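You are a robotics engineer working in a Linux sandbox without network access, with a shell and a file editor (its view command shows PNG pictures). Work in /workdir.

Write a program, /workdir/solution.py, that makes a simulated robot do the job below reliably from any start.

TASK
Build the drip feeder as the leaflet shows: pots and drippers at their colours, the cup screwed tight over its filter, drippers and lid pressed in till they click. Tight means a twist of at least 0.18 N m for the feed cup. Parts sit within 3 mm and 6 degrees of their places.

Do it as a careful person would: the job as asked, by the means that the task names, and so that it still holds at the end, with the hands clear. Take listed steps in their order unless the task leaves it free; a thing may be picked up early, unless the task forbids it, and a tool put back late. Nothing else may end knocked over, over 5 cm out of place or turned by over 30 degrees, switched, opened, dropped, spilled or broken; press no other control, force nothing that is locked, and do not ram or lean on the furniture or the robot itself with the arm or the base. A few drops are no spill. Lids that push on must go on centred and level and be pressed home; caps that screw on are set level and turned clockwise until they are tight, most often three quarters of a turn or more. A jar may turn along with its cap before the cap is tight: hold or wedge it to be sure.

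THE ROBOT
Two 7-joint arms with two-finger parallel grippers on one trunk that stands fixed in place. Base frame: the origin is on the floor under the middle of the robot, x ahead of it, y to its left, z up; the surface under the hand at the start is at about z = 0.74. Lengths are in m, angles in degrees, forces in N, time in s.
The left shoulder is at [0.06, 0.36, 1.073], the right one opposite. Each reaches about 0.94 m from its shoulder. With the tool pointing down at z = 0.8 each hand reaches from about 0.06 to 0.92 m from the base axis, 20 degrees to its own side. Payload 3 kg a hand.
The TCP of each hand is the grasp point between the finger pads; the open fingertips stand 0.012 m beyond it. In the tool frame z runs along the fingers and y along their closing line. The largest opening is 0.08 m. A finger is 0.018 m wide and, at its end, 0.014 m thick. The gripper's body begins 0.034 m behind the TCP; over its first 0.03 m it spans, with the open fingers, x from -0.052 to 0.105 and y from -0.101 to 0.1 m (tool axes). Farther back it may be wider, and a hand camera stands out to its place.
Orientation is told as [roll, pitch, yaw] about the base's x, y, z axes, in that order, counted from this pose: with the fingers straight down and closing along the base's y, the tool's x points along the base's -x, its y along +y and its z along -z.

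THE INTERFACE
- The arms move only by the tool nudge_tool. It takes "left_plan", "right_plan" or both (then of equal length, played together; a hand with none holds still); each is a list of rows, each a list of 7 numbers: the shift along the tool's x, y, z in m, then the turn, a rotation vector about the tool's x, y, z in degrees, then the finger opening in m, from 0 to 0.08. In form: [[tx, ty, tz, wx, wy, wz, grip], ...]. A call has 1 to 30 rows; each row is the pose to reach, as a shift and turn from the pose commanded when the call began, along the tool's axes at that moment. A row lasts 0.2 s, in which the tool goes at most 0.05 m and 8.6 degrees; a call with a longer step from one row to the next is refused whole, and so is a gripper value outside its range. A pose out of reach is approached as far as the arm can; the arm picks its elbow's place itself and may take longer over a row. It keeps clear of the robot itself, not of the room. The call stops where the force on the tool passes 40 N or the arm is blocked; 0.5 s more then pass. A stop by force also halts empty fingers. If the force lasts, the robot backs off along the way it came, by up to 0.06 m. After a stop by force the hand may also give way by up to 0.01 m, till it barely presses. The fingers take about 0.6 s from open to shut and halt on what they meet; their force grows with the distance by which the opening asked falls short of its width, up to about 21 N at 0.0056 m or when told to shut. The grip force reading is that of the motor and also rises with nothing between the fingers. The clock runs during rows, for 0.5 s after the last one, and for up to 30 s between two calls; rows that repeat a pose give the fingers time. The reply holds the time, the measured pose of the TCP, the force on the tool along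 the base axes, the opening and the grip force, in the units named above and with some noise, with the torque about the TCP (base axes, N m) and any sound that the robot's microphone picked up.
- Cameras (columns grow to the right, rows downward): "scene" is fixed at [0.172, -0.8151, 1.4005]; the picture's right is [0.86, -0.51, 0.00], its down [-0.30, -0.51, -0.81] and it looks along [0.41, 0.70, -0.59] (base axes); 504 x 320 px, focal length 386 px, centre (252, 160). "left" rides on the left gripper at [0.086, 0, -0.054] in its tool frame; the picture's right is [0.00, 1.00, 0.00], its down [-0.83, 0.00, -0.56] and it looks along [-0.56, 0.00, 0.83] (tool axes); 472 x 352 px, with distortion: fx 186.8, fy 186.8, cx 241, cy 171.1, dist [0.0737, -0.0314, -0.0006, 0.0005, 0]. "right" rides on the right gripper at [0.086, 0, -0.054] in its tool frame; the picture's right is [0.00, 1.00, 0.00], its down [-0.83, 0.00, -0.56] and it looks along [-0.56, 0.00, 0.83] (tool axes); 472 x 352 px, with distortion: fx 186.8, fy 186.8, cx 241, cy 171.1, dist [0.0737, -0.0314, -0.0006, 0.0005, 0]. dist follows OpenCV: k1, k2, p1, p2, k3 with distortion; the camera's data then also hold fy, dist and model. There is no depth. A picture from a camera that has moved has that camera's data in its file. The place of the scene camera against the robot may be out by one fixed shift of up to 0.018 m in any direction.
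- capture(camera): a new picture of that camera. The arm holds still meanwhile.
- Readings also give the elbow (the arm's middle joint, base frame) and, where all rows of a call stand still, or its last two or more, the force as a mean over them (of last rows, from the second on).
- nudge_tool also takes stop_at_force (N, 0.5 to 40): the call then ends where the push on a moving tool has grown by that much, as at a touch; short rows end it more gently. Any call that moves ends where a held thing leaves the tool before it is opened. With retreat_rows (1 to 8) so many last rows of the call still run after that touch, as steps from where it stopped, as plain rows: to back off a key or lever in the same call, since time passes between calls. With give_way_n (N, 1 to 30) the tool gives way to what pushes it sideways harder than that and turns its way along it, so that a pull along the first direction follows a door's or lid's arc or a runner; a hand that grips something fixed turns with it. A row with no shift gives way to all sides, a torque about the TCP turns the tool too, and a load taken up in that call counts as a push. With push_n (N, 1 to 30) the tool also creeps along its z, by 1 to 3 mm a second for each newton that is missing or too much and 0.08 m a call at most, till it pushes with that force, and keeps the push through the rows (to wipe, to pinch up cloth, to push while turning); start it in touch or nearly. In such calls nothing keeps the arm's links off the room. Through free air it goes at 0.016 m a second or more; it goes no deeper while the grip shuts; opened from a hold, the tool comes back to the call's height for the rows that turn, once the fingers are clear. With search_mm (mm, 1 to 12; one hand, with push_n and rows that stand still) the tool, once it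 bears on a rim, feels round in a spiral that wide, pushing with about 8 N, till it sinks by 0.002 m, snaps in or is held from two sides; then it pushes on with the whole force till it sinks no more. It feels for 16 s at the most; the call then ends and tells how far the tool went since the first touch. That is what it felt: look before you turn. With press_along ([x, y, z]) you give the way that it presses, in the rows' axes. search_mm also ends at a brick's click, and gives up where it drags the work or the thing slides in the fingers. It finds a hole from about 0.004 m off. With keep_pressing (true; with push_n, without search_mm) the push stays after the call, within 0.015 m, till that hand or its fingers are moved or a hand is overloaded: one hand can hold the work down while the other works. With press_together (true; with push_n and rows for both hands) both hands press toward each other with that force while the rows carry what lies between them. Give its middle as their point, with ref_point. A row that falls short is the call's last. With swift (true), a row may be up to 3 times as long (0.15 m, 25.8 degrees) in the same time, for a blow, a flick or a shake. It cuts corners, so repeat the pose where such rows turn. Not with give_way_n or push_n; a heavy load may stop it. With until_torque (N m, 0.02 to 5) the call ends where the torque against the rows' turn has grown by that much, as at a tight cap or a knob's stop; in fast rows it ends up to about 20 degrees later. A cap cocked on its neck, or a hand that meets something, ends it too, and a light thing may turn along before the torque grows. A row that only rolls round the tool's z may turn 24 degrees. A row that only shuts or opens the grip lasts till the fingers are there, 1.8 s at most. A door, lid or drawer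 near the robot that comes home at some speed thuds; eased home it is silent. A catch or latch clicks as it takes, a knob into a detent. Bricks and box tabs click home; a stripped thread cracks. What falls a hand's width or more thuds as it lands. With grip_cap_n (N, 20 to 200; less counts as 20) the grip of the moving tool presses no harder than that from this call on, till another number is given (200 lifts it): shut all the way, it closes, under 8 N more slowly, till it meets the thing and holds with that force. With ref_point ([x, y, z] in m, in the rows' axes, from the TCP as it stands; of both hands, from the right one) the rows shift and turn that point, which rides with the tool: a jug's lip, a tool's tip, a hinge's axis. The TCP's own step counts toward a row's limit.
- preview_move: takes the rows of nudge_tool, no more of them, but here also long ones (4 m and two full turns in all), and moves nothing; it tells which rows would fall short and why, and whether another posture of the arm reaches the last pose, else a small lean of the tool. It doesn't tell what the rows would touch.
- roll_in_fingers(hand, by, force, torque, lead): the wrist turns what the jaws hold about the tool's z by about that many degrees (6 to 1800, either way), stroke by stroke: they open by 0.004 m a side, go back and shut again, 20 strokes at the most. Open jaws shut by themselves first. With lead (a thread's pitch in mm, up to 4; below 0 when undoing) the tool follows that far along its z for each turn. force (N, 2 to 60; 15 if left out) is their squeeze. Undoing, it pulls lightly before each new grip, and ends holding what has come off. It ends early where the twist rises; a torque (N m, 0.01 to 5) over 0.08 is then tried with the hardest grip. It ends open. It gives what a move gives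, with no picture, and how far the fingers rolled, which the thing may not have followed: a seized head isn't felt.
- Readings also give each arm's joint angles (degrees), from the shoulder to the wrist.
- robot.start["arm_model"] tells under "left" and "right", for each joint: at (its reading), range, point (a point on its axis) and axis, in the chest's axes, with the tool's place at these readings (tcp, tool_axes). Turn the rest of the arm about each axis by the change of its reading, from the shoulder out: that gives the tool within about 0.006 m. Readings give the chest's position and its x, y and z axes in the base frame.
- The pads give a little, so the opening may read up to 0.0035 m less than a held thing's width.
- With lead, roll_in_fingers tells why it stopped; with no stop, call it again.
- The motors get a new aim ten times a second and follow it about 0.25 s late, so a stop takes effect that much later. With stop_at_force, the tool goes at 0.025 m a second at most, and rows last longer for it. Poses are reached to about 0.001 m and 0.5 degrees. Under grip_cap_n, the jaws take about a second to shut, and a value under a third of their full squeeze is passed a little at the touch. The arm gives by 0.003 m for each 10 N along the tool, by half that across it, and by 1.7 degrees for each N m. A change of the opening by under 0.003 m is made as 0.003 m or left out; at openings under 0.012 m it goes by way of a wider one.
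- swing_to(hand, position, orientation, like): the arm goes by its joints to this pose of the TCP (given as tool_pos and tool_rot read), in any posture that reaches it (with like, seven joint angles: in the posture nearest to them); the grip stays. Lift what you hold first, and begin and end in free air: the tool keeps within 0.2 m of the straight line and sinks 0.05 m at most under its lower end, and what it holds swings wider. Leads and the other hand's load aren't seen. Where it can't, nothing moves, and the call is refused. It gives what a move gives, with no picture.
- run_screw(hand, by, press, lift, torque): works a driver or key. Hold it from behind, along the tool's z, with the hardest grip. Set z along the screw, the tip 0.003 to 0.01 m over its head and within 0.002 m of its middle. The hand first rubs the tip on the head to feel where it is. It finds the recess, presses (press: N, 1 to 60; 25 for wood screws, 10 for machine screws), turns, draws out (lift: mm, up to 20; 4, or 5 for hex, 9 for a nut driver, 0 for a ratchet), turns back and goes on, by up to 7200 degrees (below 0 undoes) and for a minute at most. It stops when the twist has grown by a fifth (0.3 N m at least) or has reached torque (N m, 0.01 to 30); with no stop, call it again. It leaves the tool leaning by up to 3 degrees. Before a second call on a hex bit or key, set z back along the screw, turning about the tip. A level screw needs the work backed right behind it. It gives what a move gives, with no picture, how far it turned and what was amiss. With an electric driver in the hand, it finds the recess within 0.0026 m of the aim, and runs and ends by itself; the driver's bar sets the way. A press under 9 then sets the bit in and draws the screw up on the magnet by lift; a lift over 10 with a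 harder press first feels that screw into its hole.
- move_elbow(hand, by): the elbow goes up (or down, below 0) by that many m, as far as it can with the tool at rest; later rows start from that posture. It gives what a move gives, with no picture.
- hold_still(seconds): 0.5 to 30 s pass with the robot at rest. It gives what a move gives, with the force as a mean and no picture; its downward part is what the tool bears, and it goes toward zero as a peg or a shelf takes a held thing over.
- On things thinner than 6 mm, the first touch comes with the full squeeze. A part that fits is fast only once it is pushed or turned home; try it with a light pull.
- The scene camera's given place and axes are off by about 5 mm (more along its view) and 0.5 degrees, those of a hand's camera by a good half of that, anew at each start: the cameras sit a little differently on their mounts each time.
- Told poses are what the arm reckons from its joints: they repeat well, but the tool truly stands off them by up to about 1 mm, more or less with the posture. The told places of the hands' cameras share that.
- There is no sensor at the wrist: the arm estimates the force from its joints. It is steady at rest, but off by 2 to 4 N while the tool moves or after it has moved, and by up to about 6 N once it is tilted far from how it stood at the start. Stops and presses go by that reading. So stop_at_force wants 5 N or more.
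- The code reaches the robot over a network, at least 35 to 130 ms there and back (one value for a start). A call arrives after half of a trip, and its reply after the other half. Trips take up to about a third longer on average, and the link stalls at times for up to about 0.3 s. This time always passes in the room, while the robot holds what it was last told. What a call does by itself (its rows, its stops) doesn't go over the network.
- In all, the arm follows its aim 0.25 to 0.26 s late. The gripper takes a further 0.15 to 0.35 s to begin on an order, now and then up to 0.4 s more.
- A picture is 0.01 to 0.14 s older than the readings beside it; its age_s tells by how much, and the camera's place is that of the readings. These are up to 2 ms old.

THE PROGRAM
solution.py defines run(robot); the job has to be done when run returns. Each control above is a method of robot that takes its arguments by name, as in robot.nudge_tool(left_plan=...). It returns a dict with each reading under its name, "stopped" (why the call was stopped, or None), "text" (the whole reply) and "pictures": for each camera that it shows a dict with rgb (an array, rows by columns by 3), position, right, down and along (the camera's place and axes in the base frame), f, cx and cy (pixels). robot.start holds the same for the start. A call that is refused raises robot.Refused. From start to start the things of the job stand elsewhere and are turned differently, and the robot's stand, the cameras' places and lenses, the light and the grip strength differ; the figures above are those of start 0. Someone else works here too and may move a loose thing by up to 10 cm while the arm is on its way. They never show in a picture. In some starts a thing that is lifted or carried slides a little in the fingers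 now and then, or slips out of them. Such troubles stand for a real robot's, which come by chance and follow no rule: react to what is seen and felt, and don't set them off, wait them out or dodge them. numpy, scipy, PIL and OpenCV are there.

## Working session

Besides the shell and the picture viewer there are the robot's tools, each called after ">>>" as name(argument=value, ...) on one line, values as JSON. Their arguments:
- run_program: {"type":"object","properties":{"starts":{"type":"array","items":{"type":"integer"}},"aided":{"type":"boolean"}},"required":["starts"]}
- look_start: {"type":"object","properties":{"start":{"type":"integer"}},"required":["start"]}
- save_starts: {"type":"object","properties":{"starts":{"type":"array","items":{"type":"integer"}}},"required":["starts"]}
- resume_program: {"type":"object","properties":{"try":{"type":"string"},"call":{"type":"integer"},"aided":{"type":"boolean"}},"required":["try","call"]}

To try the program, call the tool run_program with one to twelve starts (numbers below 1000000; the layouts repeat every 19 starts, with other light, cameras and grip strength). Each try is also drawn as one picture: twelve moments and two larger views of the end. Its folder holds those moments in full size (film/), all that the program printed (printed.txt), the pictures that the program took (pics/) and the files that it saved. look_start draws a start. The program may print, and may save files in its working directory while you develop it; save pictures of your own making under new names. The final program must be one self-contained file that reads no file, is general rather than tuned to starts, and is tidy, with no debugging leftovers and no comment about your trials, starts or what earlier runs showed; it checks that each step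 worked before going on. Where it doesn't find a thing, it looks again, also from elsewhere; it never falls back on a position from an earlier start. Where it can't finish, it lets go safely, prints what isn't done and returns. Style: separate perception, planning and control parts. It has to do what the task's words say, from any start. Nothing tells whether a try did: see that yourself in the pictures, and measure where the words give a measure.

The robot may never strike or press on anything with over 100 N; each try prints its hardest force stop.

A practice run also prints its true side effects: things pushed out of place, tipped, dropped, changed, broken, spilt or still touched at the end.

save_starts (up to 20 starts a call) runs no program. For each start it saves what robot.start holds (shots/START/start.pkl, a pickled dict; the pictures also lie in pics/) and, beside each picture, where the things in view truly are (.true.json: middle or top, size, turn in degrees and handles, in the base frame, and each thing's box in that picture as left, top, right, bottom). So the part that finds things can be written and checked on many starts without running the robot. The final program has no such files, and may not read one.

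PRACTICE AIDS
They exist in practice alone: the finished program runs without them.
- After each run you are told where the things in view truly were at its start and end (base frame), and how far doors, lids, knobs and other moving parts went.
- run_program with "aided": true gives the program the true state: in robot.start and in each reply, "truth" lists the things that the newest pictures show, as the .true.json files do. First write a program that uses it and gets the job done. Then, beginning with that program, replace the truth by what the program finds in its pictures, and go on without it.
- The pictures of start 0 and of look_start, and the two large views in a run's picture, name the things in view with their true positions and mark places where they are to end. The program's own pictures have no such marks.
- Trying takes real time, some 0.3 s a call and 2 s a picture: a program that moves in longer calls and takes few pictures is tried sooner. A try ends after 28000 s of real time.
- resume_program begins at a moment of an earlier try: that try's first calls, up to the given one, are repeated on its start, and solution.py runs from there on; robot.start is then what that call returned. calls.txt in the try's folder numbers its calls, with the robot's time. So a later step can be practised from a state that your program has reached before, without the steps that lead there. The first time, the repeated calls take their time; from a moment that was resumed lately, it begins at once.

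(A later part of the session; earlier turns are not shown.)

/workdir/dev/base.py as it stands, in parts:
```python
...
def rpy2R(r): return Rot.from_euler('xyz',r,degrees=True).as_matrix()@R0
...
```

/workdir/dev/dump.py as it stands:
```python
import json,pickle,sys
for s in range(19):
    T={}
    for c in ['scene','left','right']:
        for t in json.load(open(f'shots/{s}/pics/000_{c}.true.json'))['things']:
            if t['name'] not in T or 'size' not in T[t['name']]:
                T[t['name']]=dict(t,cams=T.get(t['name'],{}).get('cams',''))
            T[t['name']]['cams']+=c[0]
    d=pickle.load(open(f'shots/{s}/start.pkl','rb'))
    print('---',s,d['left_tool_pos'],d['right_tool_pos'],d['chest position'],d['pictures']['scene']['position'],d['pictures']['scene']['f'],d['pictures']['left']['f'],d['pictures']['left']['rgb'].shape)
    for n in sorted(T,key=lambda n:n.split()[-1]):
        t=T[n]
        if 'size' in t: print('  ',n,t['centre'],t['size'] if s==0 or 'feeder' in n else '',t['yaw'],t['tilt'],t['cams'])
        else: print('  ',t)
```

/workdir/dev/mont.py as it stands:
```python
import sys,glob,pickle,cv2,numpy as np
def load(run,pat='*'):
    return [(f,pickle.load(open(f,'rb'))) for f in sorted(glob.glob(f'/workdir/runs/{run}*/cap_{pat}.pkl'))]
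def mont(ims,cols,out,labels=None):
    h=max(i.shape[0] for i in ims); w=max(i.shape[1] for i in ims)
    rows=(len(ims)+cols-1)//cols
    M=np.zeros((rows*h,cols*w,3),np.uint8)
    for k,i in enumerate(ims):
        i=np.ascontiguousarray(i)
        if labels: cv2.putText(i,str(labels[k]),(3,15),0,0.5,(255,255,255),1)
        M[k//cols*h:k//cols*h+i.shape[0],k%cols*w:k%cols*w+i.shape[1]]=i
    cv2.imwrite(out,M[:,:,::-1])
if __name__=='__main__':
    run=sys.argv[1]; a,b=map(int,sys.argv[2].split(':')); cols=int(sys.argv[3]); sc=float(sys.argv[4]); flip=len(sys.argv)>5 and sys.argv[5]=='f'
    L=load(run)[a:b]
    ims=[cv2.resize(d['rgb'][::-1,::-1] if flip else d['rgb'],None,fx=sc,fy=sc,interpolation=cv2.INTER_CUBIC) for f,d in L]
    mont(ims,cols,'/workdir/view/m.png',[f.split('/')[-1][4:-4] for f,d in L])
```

View /workdir/view/m.png

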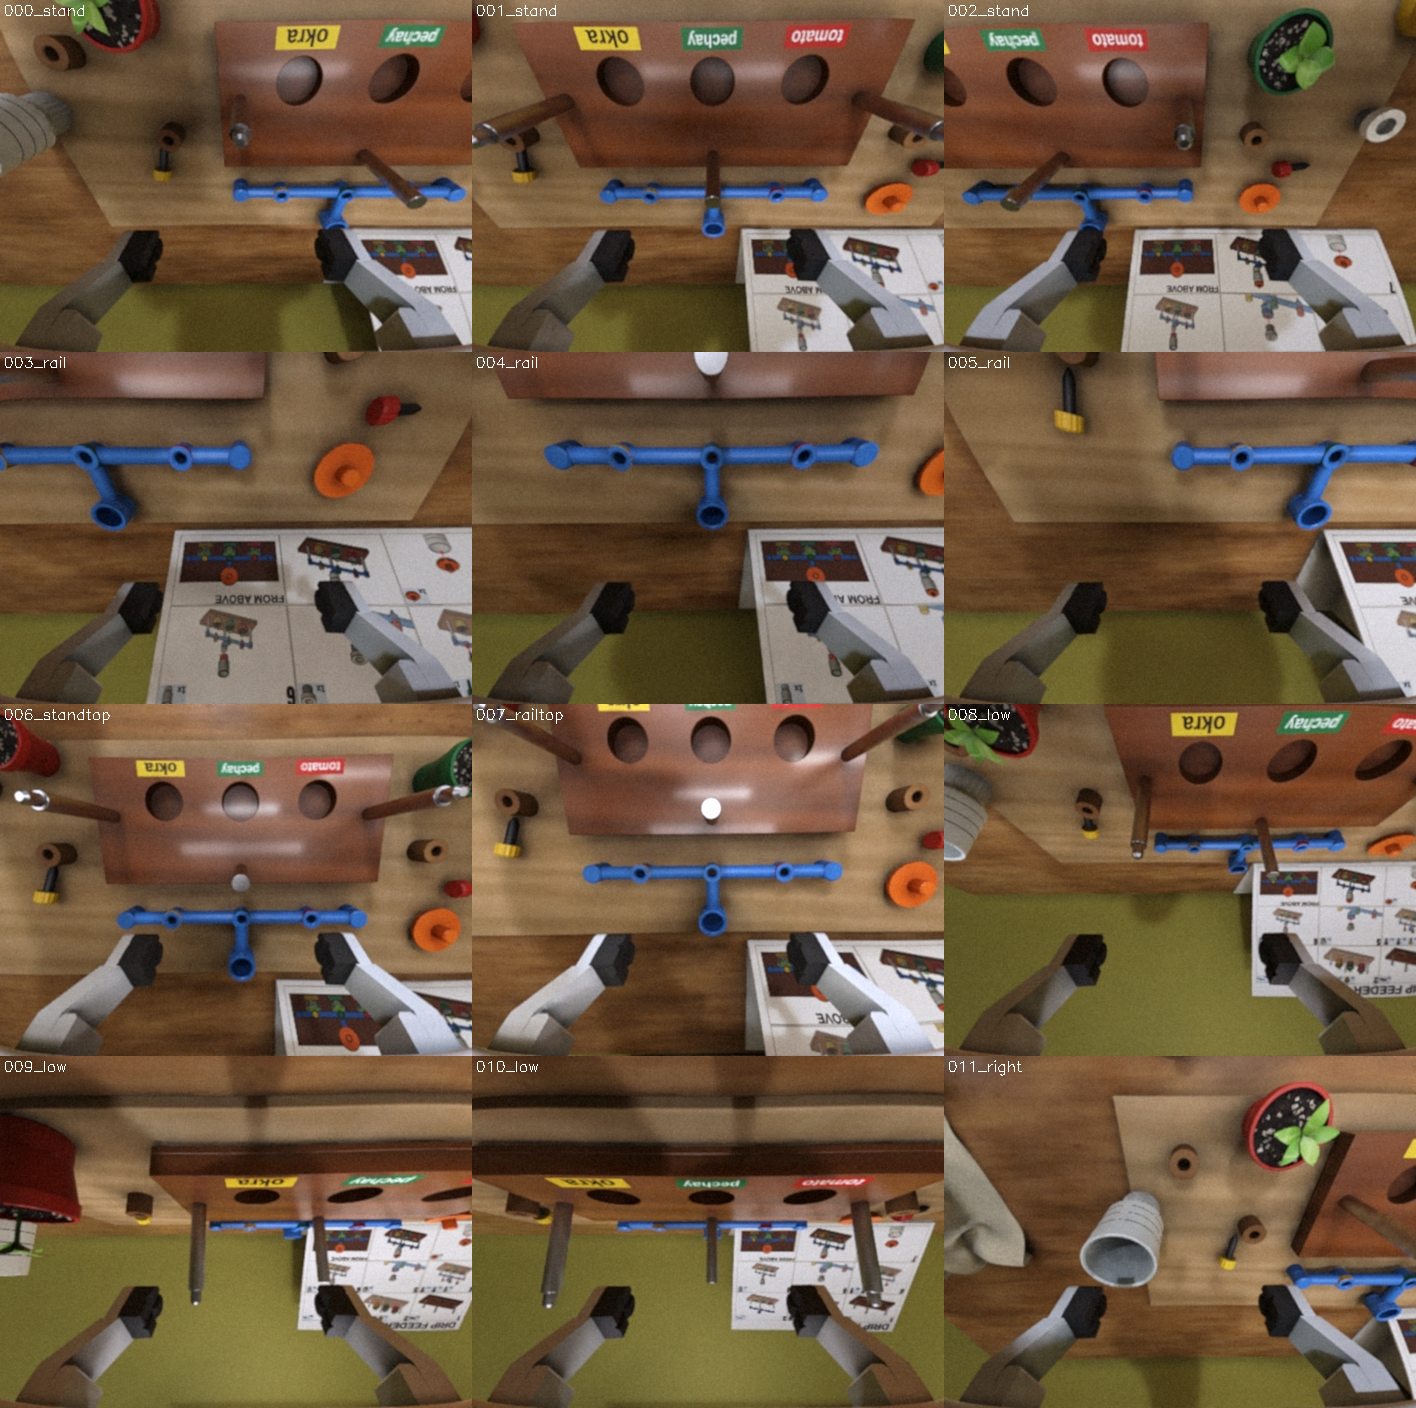

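```bash
cd /workdir; python3 dev/dump.py 2>/dev/null | sed -n '150,260p' | cut -c1-150
```

```text
   green dripper [0.459, -0.427, 0.748]  62.0 77 slr
   yellow dripper [0.629, -0.338, 0.77]  92.0 32 slr
   feed filter [0.628, 0.238, 0.764]  83.0 0 slr
   orange cup lid [0.704, 0.145, 0.763]  -172.0 0 slr
   {'name': 'muslin', 'centre': [0.597, -0.693, 0.757], 'corners': [[0.45, -0.622, 0.741], [0.519, -0.794, 0.741], [0.624, -0.835, 0.761], [0.693, -0.
   red seedling pot [0.45, -0.344, 0.765]  -100.0 80 slr
   green seedling pot [0.56, 0.12, 0.787]  -90.0 0 slr
   yellow seedling pot [0.436, 0.218, 0.765]  -77.0 80 slr
   blue feed rail [0.791, -0.229, 0.766]  -112.0 0 slr
   feeder stand [0.607, -0.1, 0.807] [0.32, 0.137, 0.116] -90.0 0 slr
--- 12 [0.5459, 0.1517, 1.0182] [0.471, -0.3158, 1.056] [0.0001, 0.0, 1.0733] [0.0835 0.9744 2.1745] 439.6 186.8 (352, 472, 3)
   feeder board [0.71, -0.1, 0.756] [0.72, 0.3, 0.033] -90.0 0 slr
   feed cup [0.715, -0.519, 0.785]  174.0 0 slr
   red dripper [0.735, 0.108, 0.757]  169.0 77 slr
   green dripper [0.524, -0.378, 0.748]  47.0 77 slr
   yellow dripper [0.69, -0.32, 0.773]  -90.0 0 slr
   feed filter [0.673, 0.306, 0.755]  148.0 0 slr
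   orange cup lid [0.805, 0.107, 0.763]  42.0 0 slr
   red seedling pot [0.61, -0.32, 0.787]  -90.0 0 slr
   green seedling pot [0.568, 0.122, 0.787]  -130.0 0 slr
   yellow seedling pot [0.61, 0.2, 0.787]  -90.0 0 slr
   blue feed rail [0.803, -0.1, 0.766]  -90.0 0 slr
   feeder stand [0.657, -0.1, 0.807] [0.32, 0.137, 0.116] -90.0 0 slr
--- 13 [0.5631, 0.2309, 1.0097] [0.5347, -0.3002, 1.0701] [0.0001, -0.0, 1.0731] [-0.0801  0.8054  2.2446] 439.6 186.8 (352, 472, 3)
   feeder board [0.76, 0.0, 0.756] [0.72, 0.3, 0.033] -90.0 0 slr
   feed cup [0.783, -0.306, 0.794]  -26.0 0 slr
   red dripper [0.74, 0.22, 0.773]  -90.0 0 slr
   green dripper [0.659, -0.36, 0.754]  -25.0 98 slr
   yellow dripper [0.712, -0.238, 0.757]  -170.0 77 slr
   feed filter [0.762, 0.382, 0.755]  -14.0 76 slr
   orange cup lid [0.82, 0.23, 0.763]  -90.0 0 slr
   red seedling pot [0.549, -0.234, 0.765]  -83.0 80 slr
   green seedling pot [0.502, 0.246, 0.778]  -176.0 0 slr
   yellow seedling pot [0.679, 0.292, 0.787]  -177.0 0 slr
   blue feed rail [0.853, 0.0, 0.766]  -90.0 0 slr
   feeder stand [0.706, 0.0, 0.807] [0.32, 0.137, 0.116] -90.0 0 slr
--- 14 [0.4261, 0.5654, 1.0612] [0.5335, -0.3837, 1.0371] [-0.0001, -0.0, 1.0732] [0.4288 0.7678 1.6074] 439.6 186.8 (352, 472, 3)
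   feeder board [0.71, -0.1, 0.756] [0.72, 0.3, 0.033] -90.0 0 slr
   feed cup [0.689, -0.564, 0.769]  -177.0 90 slr
   red dripper [0.691, 0.158, 0.757]  76.0 77 slr
   green dripper [0.529, -0.447, 0.748]  65.0 77 slr
   yellow dripper [0.68, -0.298, 0.77]  72.0 32 slr
   feed filter [0.714, 0.213, 0.764]  75.0 0 slr
   orange cup lid [0.807, 0.134, 0.763]  -62.0 0 slr
   {'name': 'muslin', 'centre': [0.646, -0.694, 0.757], 'corners': [[0.499, -0.622, 0.741], [0.569, -0.794, 0.741], [0.673, -0.835, 0.761], [0.742, -0
   red seedling pot [0.575, -0.336, 0.787]  -91.0 0 slr
   green seedling pot [0.514, 0.113, 0.778]  -47.0 0 slr
   yellow seedling pot [0.633, 0.222, 0.787]  -41.0 0 slr
   blue feed rail [0.803, -0.1, 0.766]  -90.0 0 slr
   feeder stand [0.657, -0.1, 0.807] [0.32, 0.137, 0.116] -90.0 0 slr
--- 15 [0.5486, 0.1346, 1.0011] [0.5001, -0.3909, 1.0332] [-0.0, 0.0002, 1.0729] [0.5789 0.5053 1.6347] 373.1 186.8 (352, 472, 3)
   feed cup [0.81, -0.431, 0.794]  -37.0 0 slr
   red dripper [0.815, 0.111, 0.757]  -93.0 77 slr
   green dripper [0.608, -0.447, 0.748]  76.0 77 slr
   yellow dripper [0.824, -0.358, 0.757]  -155.0 77 slr
   feed filter [0.816, 0.171, 0.764]  -50.0 0 slr
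   orange cup lid [0.912, 0.114, 0.763]  85.0 0 slr
   red seedling pot [0.638, -0.303, 0.778]  -46.0 0 slr
   green seedling pot [0.638, 0.074, 0.778]  -137.0 0 slr
   yellow seedling pot [0.593, 0.159, 0.765]  91.0 80 slr
   blue feed rail [0.903, -0.15, 0.766]  -90.0 0 slr
   feeder stand [0.757, -0.15, 0.807] [0.32, 0.137, 0.116] -90.0 0 slr
--- 16 [0.6624, 0.1661, 1.0523] [0.4124, -0.3202, 1.0448] [0.0002, -0.0001, 1.0732] [ 0.4651 -0.7388  1.5138] 350.0 186.8 (352, 472, 3)
   feeder board [0.76, -0.1, 0.756] [0.72, 0.3, 0.033] -90.0 0 slr
   feed cup [0.774, -0.442, 0.794]  72.0 0 slr
   red dripper [0.74, 0.12, 0.773]  -90.0 0 slr
   green dripper [0.7, -0.386, 0.757]  -93.0 77 slr
   yellow dripper [0.76, -0.346, 0.757]  165.0 77 slr
   feed filter [0.763, 0.314, 0.755]  141.0 0 slr
   feeder leaflet [1.031, 0.104, 0.873] [0.42, 0.193, 0.265] -89.0 0 slr
   orange cup lid [0.824, 0.175, 0.763]  167.0 0 slr
   red seedling pot [0.561, -0.336, 0.778]  -35.0 0 slr
   green seedling pot [0.543, 0.112, 0.765]  129.0 80 slr
   yellow seedling pot [0.56, 0.262, 0.778]  109.0 0 slr
   blue feed rail [0.853, -0.1, 0.766]  -90.0 0 slr
   feeder stand [0.707, -0.1, 0.807] [0.32, 0.137, 0.116] -90.0 0 slr
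--- 17 [0.6479, 0.0318, 1.0477] [0.4316, -0.4332, 1.0841] [-0.0001, 0.0002, 1.0729] [0.3647 0.5844 1.5898] 439.6 186.8 (352, 472, 3)
   feeder board [0.66, -0.15, 0.756] [0.72, 0.3, 0.033] -90.0 0 slr
   feed cup [0.667, -0.474, 0.794]  -118.0 0 slr
   red dripper [0.649, 0.096, 0.757]  -143.0 77 slr
   green dripper [0.468, -0.407, 0.748]  69.0 77 slr
   yellow dripper [0.666, -0.394, 0.757]  104.0 77 slr
   feed filter [0.644, 0.172, 0.764]  77.0 0 slr
   feeder leaflet [0.928, 0.123, 0.873] [0.42, 0.193, 0.265] -89.0 0 slr
   orange cup lid [0.767, 0.155, 0.763]  1.0 0 slr
   red seedling pot [0.56, -0.37, 0.787]  -90.0 0 slr
   green seedling pot [0.514, 0.101, 0.787]  43.0 0 slr
   yellow seedling pot [0.373, 0.107, 0.778]  -2.0 0 slr
   blue feed rail [0.753, -0.15, 0.766]  -90.0 0 slr
   feeder stand [0.607, -0.15, 0.807] [0.32, 0.137, 0.116] -90.0 0 slr
--- 18 [0.4914, 0.3214, 1.0009] [0.604, -0.2479, 1.0971] [-0.0001, 0.0, 1.073] [-0.2237  0.9484  1.6514] 439.6 186.8 (352, 472, 3)
   feeder board [0.66, 0.05, 0.756] [0.72, 0.3, 0.033] -90.0 0 slr
   feed cup [0.645, -0.25, 0.794]  -90.0 0 slr
   red dripper [0.636, 0.358, 0.757]  -12.0 77 slr
   green dripper [0.577, -0.232, 0.757]  53.0 77 slr
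   yellow dripper [0.675, -0.195, 0.757]  -177.0 77 slr
   feed filter [0.699, 0.395, 0.764]  -150.0 0 slr
   orange cup lid [0.72, 0.28, 0.763]  -90.0 0 slr
   red seedling pot [0.372, -0.046, 0.778]  -6.0 0 slr
   green seedling pot [0.58, 0.267, 0.787]  -36.0 0 slr
   yellow seedling pot [0.517, 0.37, 0.787]  35.0 0 slr
   blue feed rail [0.753, 0.05, 0.766]  -90.0 0 slr
   feeder stand [0.606, 0.05, 0.807] [0.32, 0.137, 0.116] -90.0 0 slr
```

```bash
cd /workdir
python3 - <<'E'
import pickle,numpy as np,sys
sys.path.insert(0,'dev')
from base import *
np.set_printoptions(precision=4,suppress=True,linewidth=150)
d=pickle.load(open('shots/0/start.pkl','rb'))
for h in('left','right'):
    m=d['arm_model'][h]
    for k in m: print(h,k,m[k])
M=[]
for s in range(19):
    d=pickle.load(open(f'shots/{s}/start.pkl','rb'))
    for h in('left','right'):
        p=d['pictures'][h]; R=rpy2R(d[h+'_tool_rot']); t=np.array(d[h+'_tool_pos'])
        M.append(np.r_[R.T@(p['position']-t),R.T@p['along'],R.T@p['right']])
print(np.mean(M,0),np.std(M,0)); print({k:v for k,v in p.items() if k!='rgb'}); print(d.keys())
E
python3 - <<'E'
import sys,pickle,cv2,numpy as np
sys.path.insert(0,'/workdir/dev')
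from mont import *
ims=[]
for s in range(19):
    d=pickle.load(open(f'/workdir/shots/{s}/start.pkl','rb'))
    ims.append(cv2.resize(d['pictures']['right' if s%2 else 'left']['rgb'],None,fx=.62,fy=.62,interpolation=cv2.INTER_AREA))
mont(ims,5,'/workdir/view/m.png',list(range(19)))
E
ls runs/006_start1 | head -40
```

```text
left at [32.52, -18.45, 6.97, 133.8, 2.38, 64.48, 38.33]
left range [[-164.0, 164.0], [-99.0, 99.0], [-164.0, 164.0], [6.0, 174.0], [-164.0, 164.0], [-33.0, 179.0], [-209.0, 119.0]]
left point [[0.06, 0.36, 0.0], [0.06, 0.36, 0.0], [-0.0243, 0.4138, 0.2998], [0.0358, 0.3636, 0.3257], [0.3344, 0.1251, 0.235], [0.3344, 0.1251, 0.235], [0.4038, 0.0708, 0.1281]]
left axis [[0.0, 0.0, -1.0], [0.5376, 0.8432, 0.0], [0.2668, -0.1701, -0.9486], [0.6307, 0.7751, 0.0384], [-0.7106, 0.557, 0.4299], [0.6172, 0.7868, 0.0009], [-0.0014, -0.0001, 1.0]]
left slides [False, False, False, False, False, False, False]
left tcp [0.4039, 0.0708, 0.0281]
left tool_axes [[-1.0, -0.0038, -0.0014], [-0.0038, 1.0, 0.0001], [0.0014, 0.0001, -1.0]]
right at [-3.76, -4.38, 0.62, 123.62, 0.05, 60.76, -3.18]
right range [[-164.0, 164.0], [-99.0, 99.0], [-164.0, 164.0], [6.0, 174.0], [-164.0, 164.0], [-33.0, 179.0], [-209.0, 119.0]]
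right point [[0.06, -0.36, 0.0], [0.06, -0.36, 0.0], [0.0359, -0.3584, 0.3151], [0.1181, -0.3629, 0.3214], [0.4929, -0.3836, 0.2058], [0.4929, -0.3836, 0.2058], [0.5807, -0.3884, 0.0988]]
right axis [[0.0, 0.0, 1.0], [0.0656, 0.9978, 0.0], [-0.0762, 0.005, 0.9971], [0.0548, 0.9985, -0.0008], [0.8712, -0.0482, -0.4885], [0.0552, 0.9985, -0.0001], [0.0, -0.0001, -1.0]]
right slides [False, False, False, False, False, False, False]
right tcp [0.5807, -0.3884, -0.0012]
right tool_axes [[-1.0, -0.0003, 0.0], [-0.0003, 1.0, -0.0001], [0.0, -0.0001, -1.0]]
[ 0.0862 -0.     -0.0544 -0.5624 -0.0001  0.8268 -0.      1.      0.0001] [0.0009 0.0011 0.0002 0.0008 0.0009 0.0005 0.0011 0.     0.001 ]
{'position': array([ 0.5184, -0.2473,  1.1516]), 'right': array([-0.0014,  1.    , -0.0011]), 'down': array([0.827 , 0.0018, 0.5621]), 'along': array([ 0.5621, -0.0001, -0.827 ]), 'f': 186.8, 'cx': 241.0, 'cy': 171.1, 'fy': 186.8, 'dist': array([ 0.0737, -0.0314, -0.0006,  0.0005,  0.    ]), 'model': 'radial', 'age_s': 0.031}
dict_keys(['stopped', 'text', 'clock', 'left_tool_pos', 'left_tool_rot', 'left_force', 'left_ft_torque', 'left_grip_width', 'left_finger_force', 'left_joint angles', 'left_elbow', 'right_tool_pos', 'right_tool_rot', 'right_force', 'right_ft_torque', 'right_grip_width', 'right_finger_force', 'right_joint angles', 'right_elbow', 'chest position', 'chest axes', 'pictures', 'arm_model'])
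calls.txt
cap_000_hand.pkl
cap_001_hand.pkl
cap_002_hand.pkl
cap_003_hand.pkl
cap_004_hand.pkl
cap_005_hand.pkl
cap_006_hand.pkl
cap_007_hand.pkl
cap_008_hand.pkl
cap_009_fing.pkl
cap_010_fing.pkl
cap_011_fing.pkl
cap_012_fing.pkl
film
film.png
pics
printed.txt
solution.py
```

View /workdir/view/m.png

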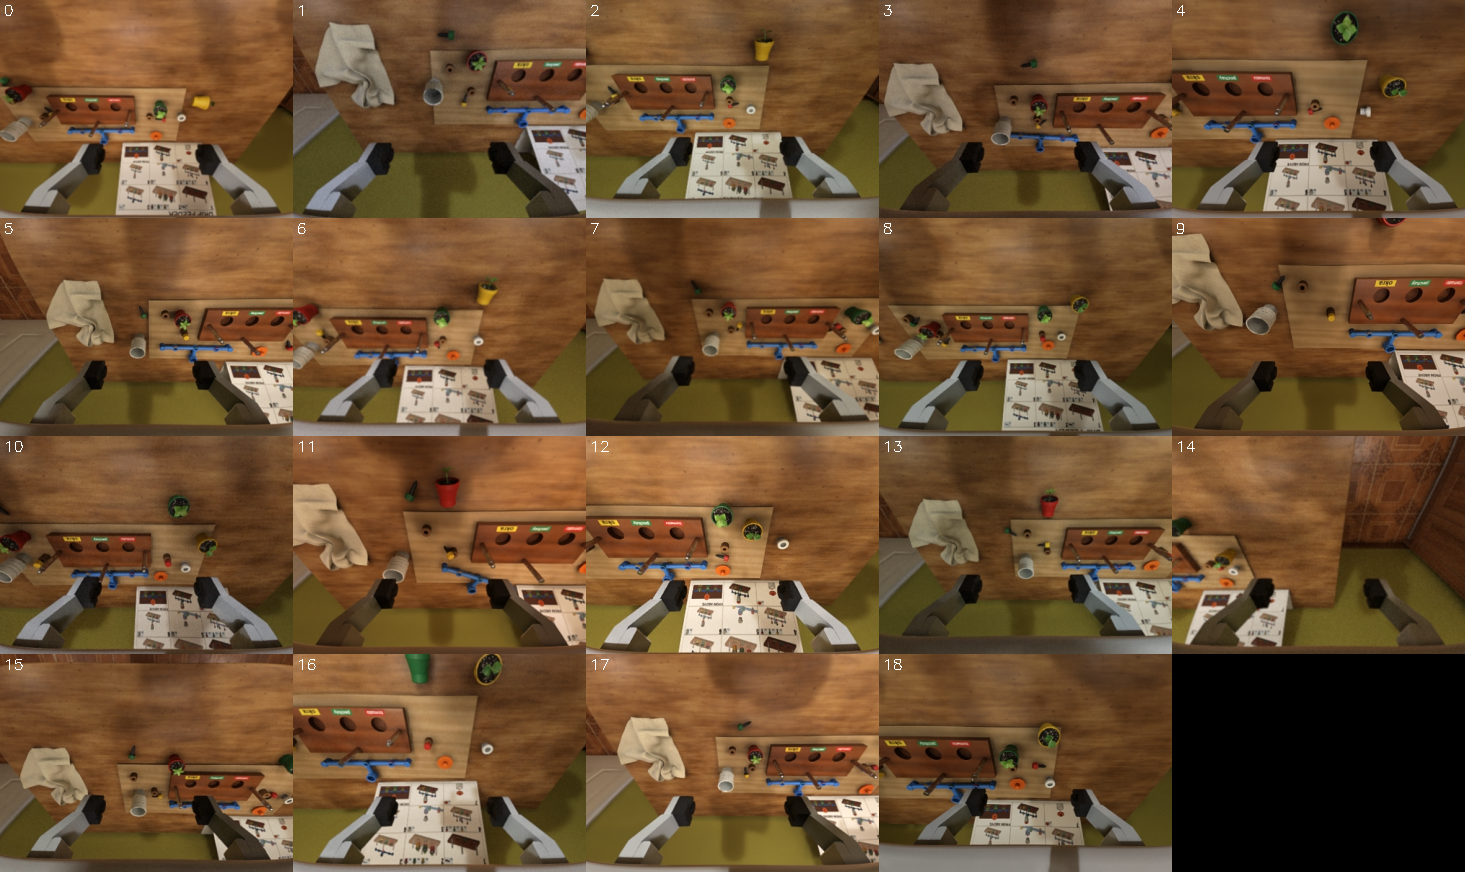

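```bash
mkdir -p /workdir/dev/parts; cd /workdir/dev/parts
cat > p0_head.py <<'E'
"""Builds the drip feeder with two arms and their hand cameras.

Sections: geometry, models of the things, perception, planning, control, and the job itself.
Lengths are in metres and angles in degrees unless a name says otherwise; poses are 4 x 4 matrices.
"""
import itertools
from dataclasses import dataclass
from functools import cached_property

import cv2
import numpy as np
from scipy.spatial.transform import Rotation

HANDS = ("left", "right")
UP = np.array([0.0, 0.0, 1.0])


class Trouble(Exception):
    """A step did not work out; the message tells what was seen or felt."""


E
cat > p1_geometry.py <<'E'
# ======================================================================================
# Geometry
# ======================================================================================

def shift(x=0.0, y=0.0, z=0.0):
    pose = np.eye(4)
    pose[:3, 3] = x, y, z
    return pose


def turn(x=0.0, y=0.0, z=0.0):
    """The pose of a turn, given as a rotation vector."""
    pose = np.eye(4)
    pose[:3, :3] = Rotation.from_rotvec([x, y, z], degrees=True).as_matrix()
    return pose


def inverse(pose):
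    return np.linalg.inv(pose)


def carry(pose, points):
    """Points moved by a pose, or by each of a stack of poses."""
    points = np.asarray(points, float)
    if pose.ndim == 2:
        return points @ pose[:3, :3].T + pose[:3, 3]
    return points @ pose[:, :3, :3].transpose(0, 2, 1) + pose[:, None, :3, 3]


def raised(pose, height):
    return shift(z=height) @ pose


def unit(vectors):
    return vectors / np.maximum(np.linalg.norm(vectors, axis=-1, keepdims=True), 1e-12)


def angle_between(a, b):
    return float(np.degrees(np.arccos(np.clip(unit(a) @ unit(b), -1.0, 1.0))))


def rotation_vector(pose):
    return Rotation.from_matrix(pose[:3, :3]).as_rotvec(degrees=True)


def heading(pose):
    return float(np.degrees(np.arctan2(pose[1, 0], pose[0, 0])))


def spaced(first, last, step):
    return np.linspace(first, last, max(2, int(np.ceil(abs(last - first) / step)) + 1))


def excess_distance(excess):
    """Signed distance from how far a point exceeds each bound of a solid."""
    return np.linalg.norm(np.maximum(excess, 0.0), axis=-1) + np.minimum(excess.max(axis=-1), 0.0)


class Cone:
    """A cut cone along the z axis of its frame."""

    def __init__(self, bottom, top, radii, paint, frame=None):
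        self.frame = (np.eye(4) if frame is None else frame) @ shift(z=bottom)
        self.length, self.paint = top - bottom, paint
        self.radii = np.broadcast_to(radii, 2).astype(float)
        self.slope = (self.radii[1] - self.radii[0]) / self.length

    def radius(self, z):
        return self.radii[0] + self.slope * np.clip(z, 0.0, self.length)

    def distance(self, points):
        z, half = points[..., 2], self.length / 2
        radial = np.hypot(points[..., 0], points[..., 1]) - self.radius(z)
        return excess_distance(np.stack([radial, np.abs(z - half) - half], axis=-1))

    def entry(self, eye, rays):
        """How far along each ray the solid is met."""
        rise = np.where(np.abs(rays[:, 2]) < 1e-9, 1e-9, rays[:, 2])
        ends = np.array([[-eye[2]], [self.length - eye[2]]]) / rise
        near, far = ends.min(axis=0), ends.max(axis=0)
        reach = self.radii[0] + self.slope * eye[2]
        a = rays[:, 0] ** 2 + rays[:, 1] ** 2 - (self.slope * rise) ** 2
        b = rays[:, :2] @ eye[:2] - self.slope * rise * reach
        c = eye[:2] @ eye[:2] - reach ** 2
        with np.errstate(invalid="ignore", divide="ignore"):
            side = (-b - np.sqrt(b * b - a * c)) / a
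        depth = np.where((side >= near) & (side <= far), side, np.inf)
        depth = np.where((a * near + 2 * b) * near + c <= 0, near, depth)
        return np.where(depth > 0, depth, np.inf)

    def ring(self, z, step):
        count = max(12, int(2 * np.pi * self.radius(z) / step))
        angles = np.arange(count) * 2 * np.pi / count
        cos, sin = np.cos(angles), np.sin(angles)
        return np.c_[self.radius(z) * cos, self.radius(z) * sin, np.full(count, z)], np.c_[-sin, cos, 0 * cos]

    def skin(self, step):
        return np.vstack([self.ring(z, step)[0] for z in spaced(0.0, self.length, step)])

    def outline(self, eye, step):
        """Points, with their tangents, of all lines that may bound the solid as seen from the eye."""
        lines = [self.ring(z, step) for z in ((0.0, self.length) if self.length > 0.001 else (self.length,))]
        ratio = (self.radii[0] + self.slope * eye[2]) / max(np.hypot(eye[0], eye[1]), 1e-9)
        count = int(self.length / step + 0.5)
        if abs(ratio) < 1 and count:
            z = (np.arange(count) + 0.5) * self.length / count
            for angle in np.arctan2(eye[1], eye[0]) + np.arccos(ratio) * np.array([-1, 1]):
                out = np.array([np.cos(angle), np.sin(angle), 0.0])
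                lines.append((np.outer(self.radius(z), out) + np.outer(z, UP),
                              np.tile(unit(UP + self.slope * out), (count, 1))))
        return np.vstack([p for p, _ in lines]), np.vstack([t for _, t in lines])


class Box:
    """A box between two bounds on each axis of its frame."""

    def __init__(self, x, y, z, paint, frame=None):
        bounds = np.sort([x, y, z], axis=1)
        self.frame = (np.eye(4) if frame is None else frame) @ shift(*bounds.mean(axis=1))
        self.half, self.paint = np.diff(bounds, axis=1)[:, 0] / 2, paint

    def distance(self, points):
        return excess_distance(np.abs(points) - self.half)

    def entry(self, eye, rays):
        rays = np.where(np.abs(rays) < 1e-9, 1e-9, rays)
        one, other = (-self.half - eye) / rays, (self.half - eye) / rays
        near, far = np.minimum(one, other).max(axis=1), np.maximum(one, other).min(axis=1)
        return np.where((near <= far) & (near > 0), near, np.inf)

    def skin(self, step):
        grid = np.array(list(itertools.product(*(spaced(-h, h, step) for h in self.half))))
        return grid[(np.abs(grid) > self.half - 1e-9).any(axis=1)]

    def outline(self, eye, step):
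        points, tangents = [], []
        for axis, one, other in itertools.product(range(3), (-1, 1), (-1, 1)):
            count = int(2 * self.half[axis] / step)
            corner = np.roll([0, one, other], axis) * self.half
            if count and (self.half[2] > 0.0005 or corner[2] > 0):
                tangent = np.eye(3)[axis]
                points.append(corner + np.outer((np.arange(count) - (count - 1) / 2) * step, tangent))
                tangents.append(np.tile(tangent, (count, 1)))
        return np.vstack(points or [np.zeros((0, 3))]), np.vstack(tangents or [np.zeros((0, 3))])


class Shape:
    """A rigid set of solids. Marks are only seen; solids also take up room."""

    def __init__(self, solids, marks=()):
        self.solids, self.seen = list(solids), [*solids, *marks]
        self.backs = [inverse(solid.frame) for solid in self.seen]
        self.skin = np.vstack([carry(solid.frame, solid.skin(0.008)) for solid in self.solids])
        self.low, self.high = self.skin.min(axis=0), self.skin.max(axis=0)
        self.middle = (self.low + self.high) / 2
        self.reach = float(np.linalg.norm(self.skin - self.middle, axis=1).max())

    def distance(self, points):
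        return np.min([solid.distance(carry(back, points)) for solid, back in zip(self.solids, self.backs)], axis=0)

    def cast(self, pose, eye, rays):
        """Depth and number of the first solid along each unit ray; inf and -1 for a miss."""
        depth, first = np.full(len(rays), np.inf), np.full(len(rays), -1)
        eye, rays = carry(inverse(pose), eye), rays @ pose[:3, :3]
        near = np.flatnonzero(np.linalg.norm(np.cross(rays, self.middle - eye), axis=1) < self.reach + 0.002)
        if len(near):
            depths = np.array([solid.entry(carry(back, eye), rays[near] @ back[:3, :3].T)
                               for solid, back in zip(self.seen, self.backs)])
            depth[near] = depths.min(axis=0)
            first[near] = np.where(np.isfinite(depth[near]), depths.argmin(axis=0), -1)
        return depth, first


E
cd /workdir; python3 - <<'E'
import sys,pickle,cv2,numpy as np
sys.path.insert(0,'/workdir/dev')
from mont import *
from base import *
np.set_printoptions(precision=4,suppress=True,linewidth=150)
for f,p in load('006')[9:]+load('005')[:5]:
    d=p['reading'];h=p['cam']; R=rpy2R(d[h+'_tool_rot']); t=np.array(d[h+'_tool_pos'])
    print(h,np.r_[R.T@(p['position']-t),R.T@p['along'],R.T@p['right']],d[h+'_grip_width'])
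print(pickle.load(open('dev/cal005.pkl','rb')))
L=load('005')
ims=[cv2.resize(L[k][1]['rgb'][205:352,0:472],None,fx=3,fy=3,interpolation=cv2.INTER_CUBIC) for k in (7,)]
L=load('006')
ims+=[cv2.resize((255*(L[k][1]['rgb'][205:352,0:472]/255.)**.6).astype(np.uint8),None,fx=3,fy=3,interpolation=cv2.INTER_CUBIC) for k in (9,11)]
mont(ims,1,'/workdir/view/m.png')
E
```

```text
right [ 0.0865 -0.0009 -0.0544 -0.5636  0.0004  0.826   0.0012  1.      0.0003] 0.0801
right [ 0.0863 -0.0009 -0.0544 -0.5637  0.0005  0.8259  0.0014  1.      0.0003] 0.0499
right [ 0.0865 -0.0009 -0.0541 -0.5639  0.0008  0.8258  0.0013  1.     -0.0001] 0.02
right [ 0.0865 -0.0009 -0.0541 -0.5639  0.0008  0.8258  0.0013  1.     -0.0001] 0.0
right [ 0.0863 -0.0008 -0.0546 -0.5629  0.0005  0.8266  0.0002  1.     -0.0004] 0.0801
right [ 0.087  -0.0004 -0.054  -0.5634  0.0024  0.8262  0.0024  1.     -0.0013] 0.0801
right [ 0.0862 -0.0011 -0.0546 -0.5639  0.0005  0.8258  0.0001  1.     -0.0005] 0.0801
right [ 0.0863 -0.0009 -0.0546 -0.5641  0.0006  0.8257  0.      1.     -0.0007] 0.0801
right [ 0.0861 -0.0013 -0.0548 -0.5634 -0.0014  0.8262 -0.0005  1.      0.0013] 0.0801
{'right': array([0.002 , 0.001 , 0.0052, 0.0006, 0.001 , 0.0074]), 'left': array([-0.0033,  0.002 , -0.0048, -0.004 ,  0.0045,  0.0009])}
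```

View /workdir/view/m.png

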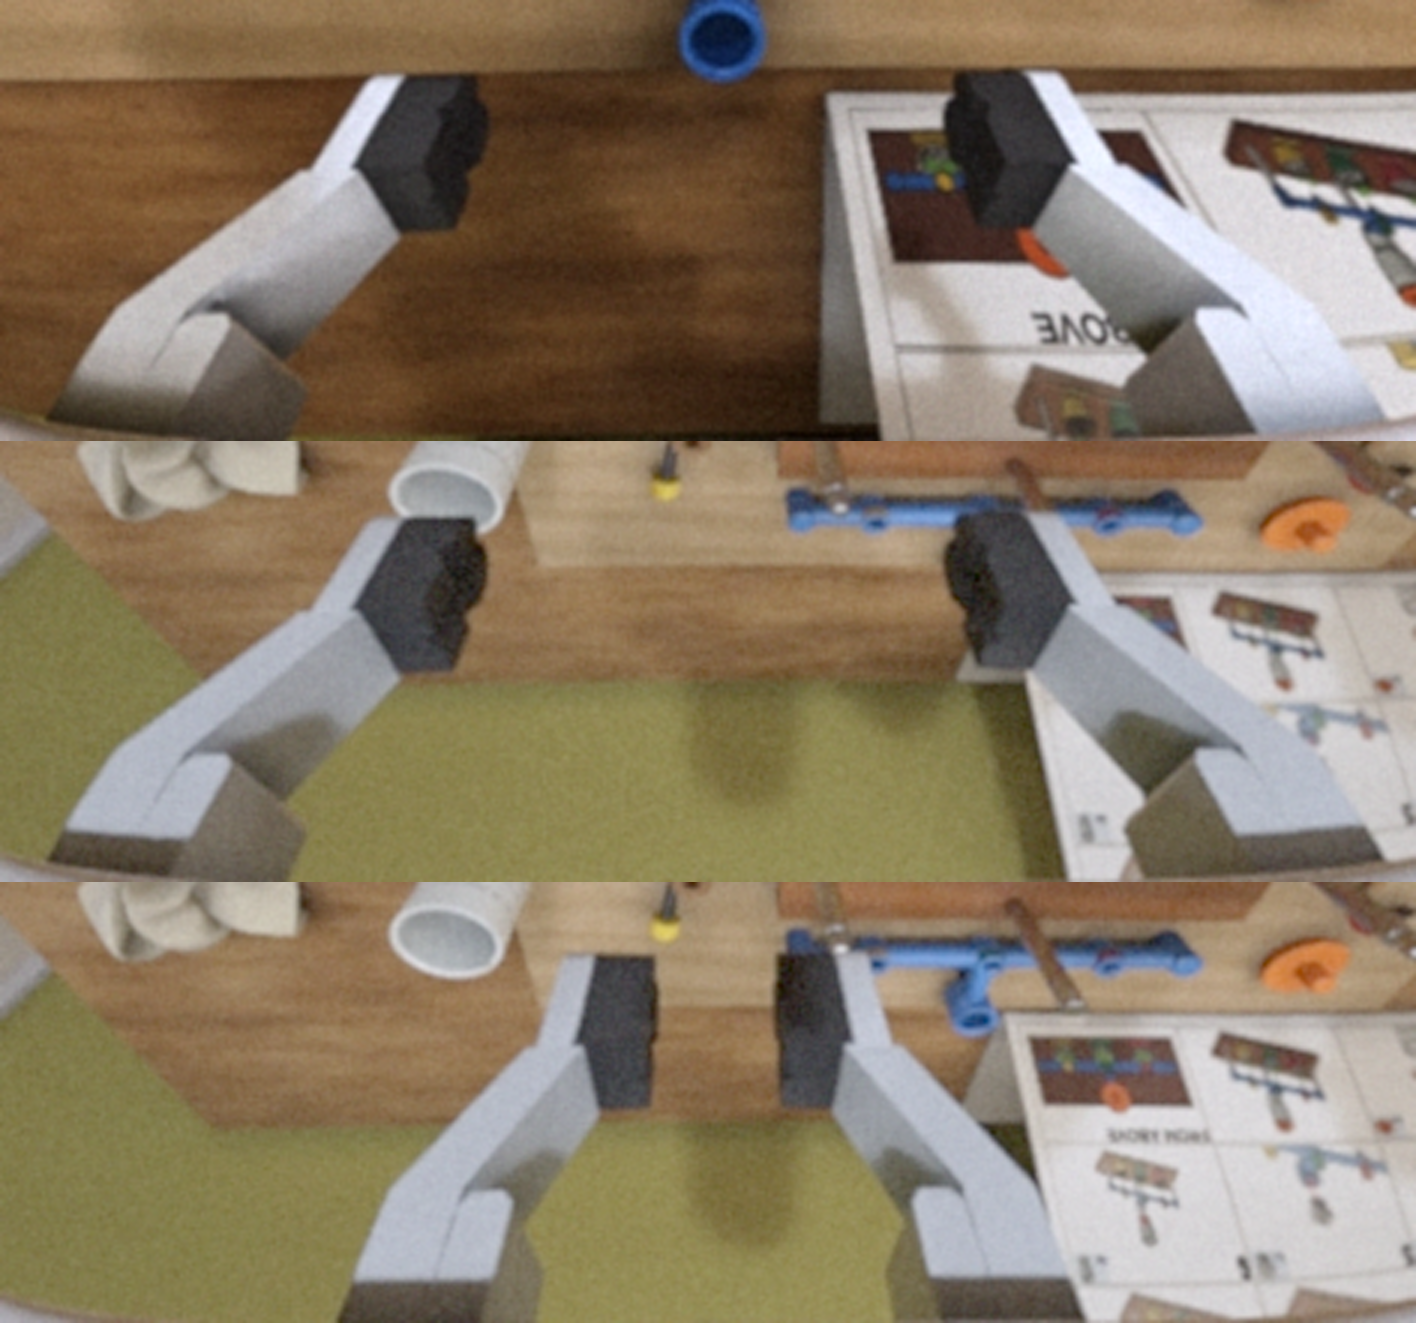

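```bash
cd /workdir/dev/parts
cat > p2_models.py <<'E'
# ======================================================================================
# Models of the things and of the hand
# ======================================================================================
# A paint names the colour that a solid shows; None stands for one that tells nothing.

COLOURS = ("red", "green", "yellow")
TABLE_Z, BOARD_THICKNESS, STAND_THICKNESS = 0.74, 0.009, 0.024
SLOTS = (0.085, 0.0, -0.085)        # sockets, labels and dripper ports, along the stand and the rail
POSTS = (0.14, -0.14)
SOCKET_X, LABEL_X, PORT_X = -0.016, -0.049, 0.06
SOCKET_DEPTH, RAIL_HEIGHT = 0.016, 0.080
DRIPPER_SEAT, FILTER_SEAT, CUP_SEAT, LID_SEAT = -0.007, 0.014, 0.022, 0.082


def disc(z, radius, paint, frame=None):
    return Cone(z, z + 0.0002, radius, paint, frame)


def pot_shape(colour):
    return Shape([Cone(0.0, 0.014, (0.0195, 0.020), colour), Cone(0.014, 0.042, (0.020, 0.025), colour),
                  Cone(0.042, 0.052, 0.027, colour), Cone(0.052, 0.075, (0.006, 0.017), None)],
                 [disc(0.052, 0.024, "soil"), Cone(0.056, 0.078, (0.018, 0.022), None)])


def dripper_shape(colour):
    return Shape([Cone(0.0, 0.008, (0.0015, 0.0048), "black"), Cone(0.008, 0.032, 0.0048, "black"),
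                  Cone(0.032, 0.048, 0.011, colour)])


def filter_shape():
    return Shape([Cone(0.0, 0.018, 0.012, "grey"), Cone(0.018, 0.030, 0.017, "grey")], [disc(0.030, 0.009, None)])


def cup_shape():
    return Shape([Cone(0.0, 0.028, 0.0215, "grey"), Cone(0.028, 0.036, (0.0215, 0.029), "grey"),
                  Cone(0.036, 0.090, 0.029, "grey")])


def lid_shape():
    return Shape([Cone(0.0, 0.008, 0.0255, "orange"), Cone(0.008, 0.012, 0.029, "orange"),
                  Cone(0.012, 0.028, 0.009, "orange")])


def rail_shape():
    """The origin lies under the middle port; y runs along the pipe and x toward the cup's port."""
    solids = [Cone(-0.14, 0.14, 0.008, "blue", shift(z=0.012) @ turn(x=90)),
              Cone(0.0, PORT_X, 0.008, "blue", shift(z=0.012) @ turn(y=90)),
              Cone(0.0, 0.034, 0.017, "blue", shift(x=PORT_X))]
    solids += [Cone(0.0, 0.022, 0.011, "blue", shift(y=y)) for y in POSTS]
    solids += [Cone(0.0, 0.024, 0.011, "blue", shift(y=y)) for y in SLOTS]
    return Shape(solids)


def stand_shape():
    """The origin lies on the top face, midway between the end posts; x points away from the labels."""
    solids = [Box((-0.060, 0.077), (-0.16, 0.16), (-STAND_THICKNESS, 0.0), "mahogany"),
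              Cone(0.0, RAIL_HEIGHT, 0.007, None, shift(x=PORT_X))]
    for y in POSTS:
        solids += [Cone(0.0, RAIL_HEIGHT, 0.007, None, shift(y=y)),
                   Cone(RAIL_HEIGHT, RAIL_HEIGHT + 0.012, 0.0045, None, shift(y=y))]
    marks = [Box((-0.008, 0.008), (-0.0255, 0.0255), (0.0, 0.0002), "label", shift(LABEL_X, y)) for y in SLOTS]
    marks += [disc(0.0, 0.0205, "hollow", shift(SOCKET_X, y)) for y in SLOTS]
    return Shape(solids, marks)


def board_shape():
    """The origin lies in the middle of the top face; the studs are the drippers' holders."""
    holders = [Cone(0.0, 0.024, 0.013, "brown", shift(x, y)) for x, y in ((-0.02, 0.22), (-0.02, -0.22), (-0.1, -0.3))]
    return Shape([Box((-0.15, 0.15), (-0.36, 0.36), (-BOARD_THICKNESS, 0.0), "tan"), *holders])


def leaflet_shape():
    """The origin lies in the middle of the lower front edge."""
    return Shape([Box((0.0, 0.03), (-0.21, 0.21), (0.0, 0.282), "grey", turn(y=20))])


def finger_shape(opening):
    solids, marks = [], []
    for frame in (shift(y=opening / 2), turn(z=180) @ shift(y=opening / 2)):
        solids += [Box((-0.009, 0.009), (0.001, 0.009), (-0.005, 0.012), "black", frame),
                   Box((-0.009, 0.009), (0.009, 0.014), (-0.005, 0.012), None, frame),
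                   Box((-0.009, 0.009), (-0.003, 0.003), (-0.026, 0.0), None, frame @ shift(0, 0.0115, -0.005) @ turn(x=28)),
                   Box((-0.0105, 0.0105), (0.012, 0.027), (-0.036, -0.025), None, frame)]
        marks += [Box((-0.0085, 0.0085), (-0.001, 0.001), (-0.0045, 0.0115), None, frame)]
    return Shape(solids, marks)


E
cat > /workdir/dev/ov.py <<'E'
import sys,os,glob,pickle,cv2,numpy as np
sys.path.insert(0,'/workdir/dev')
np.set_printoptions(precision=4,suppress=True,linewidth=170)
from mont import mont,load
def lib(upto='p9'):
    src=''.join(open(f).read() for f in sorted(glob.glob('/workdir/dev/parts/p*.py')) if os.path.basename(f)[:2]<=upto)
    open('/workdir/dev/_lib.py','w').write(src)
    import importlib; return importlib.import_module('_lib')
E
cd /workdir; python3 - <<'E'
import sys; sys.path.insert(0,'dev')
from ov import *
L=lib(); import ba,inspect
print(inspect.getsource(ba.campose)); print(inspect.getsource(ba.proj))
E
```

```text
def campose(d,x):
    C=np.array([d['right'],d['down'],d['along']]).T; u,_,v=np.linalg.svd(C); C=u@v
    return np.array(d['position'])+C@x[:3], C@Rot.from_rotvec(x[3:6]).as_matrix()

def proj(d,x,P):
    p,C=campose(d,x); q=(np.asarray(P)-p)@C; z=np.maximum(q[...,2],1e-4); a=q[...,0]/z; b=q[...,1]/z; r=np.minimum(a*a+b*b,3.2); k1,k2,p1,p2,_=d['dist']
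    s=1+k1*r+k2*r*r
    return np.stack([d['f']*(a*s+2*p1*a*b+p2*(r+2*a*a))+d['cx']-OFF,d['f']*(b*s+p1*(r+2*b*b)+2*p2*a*b)+d['cy']-OFF],-1)
```

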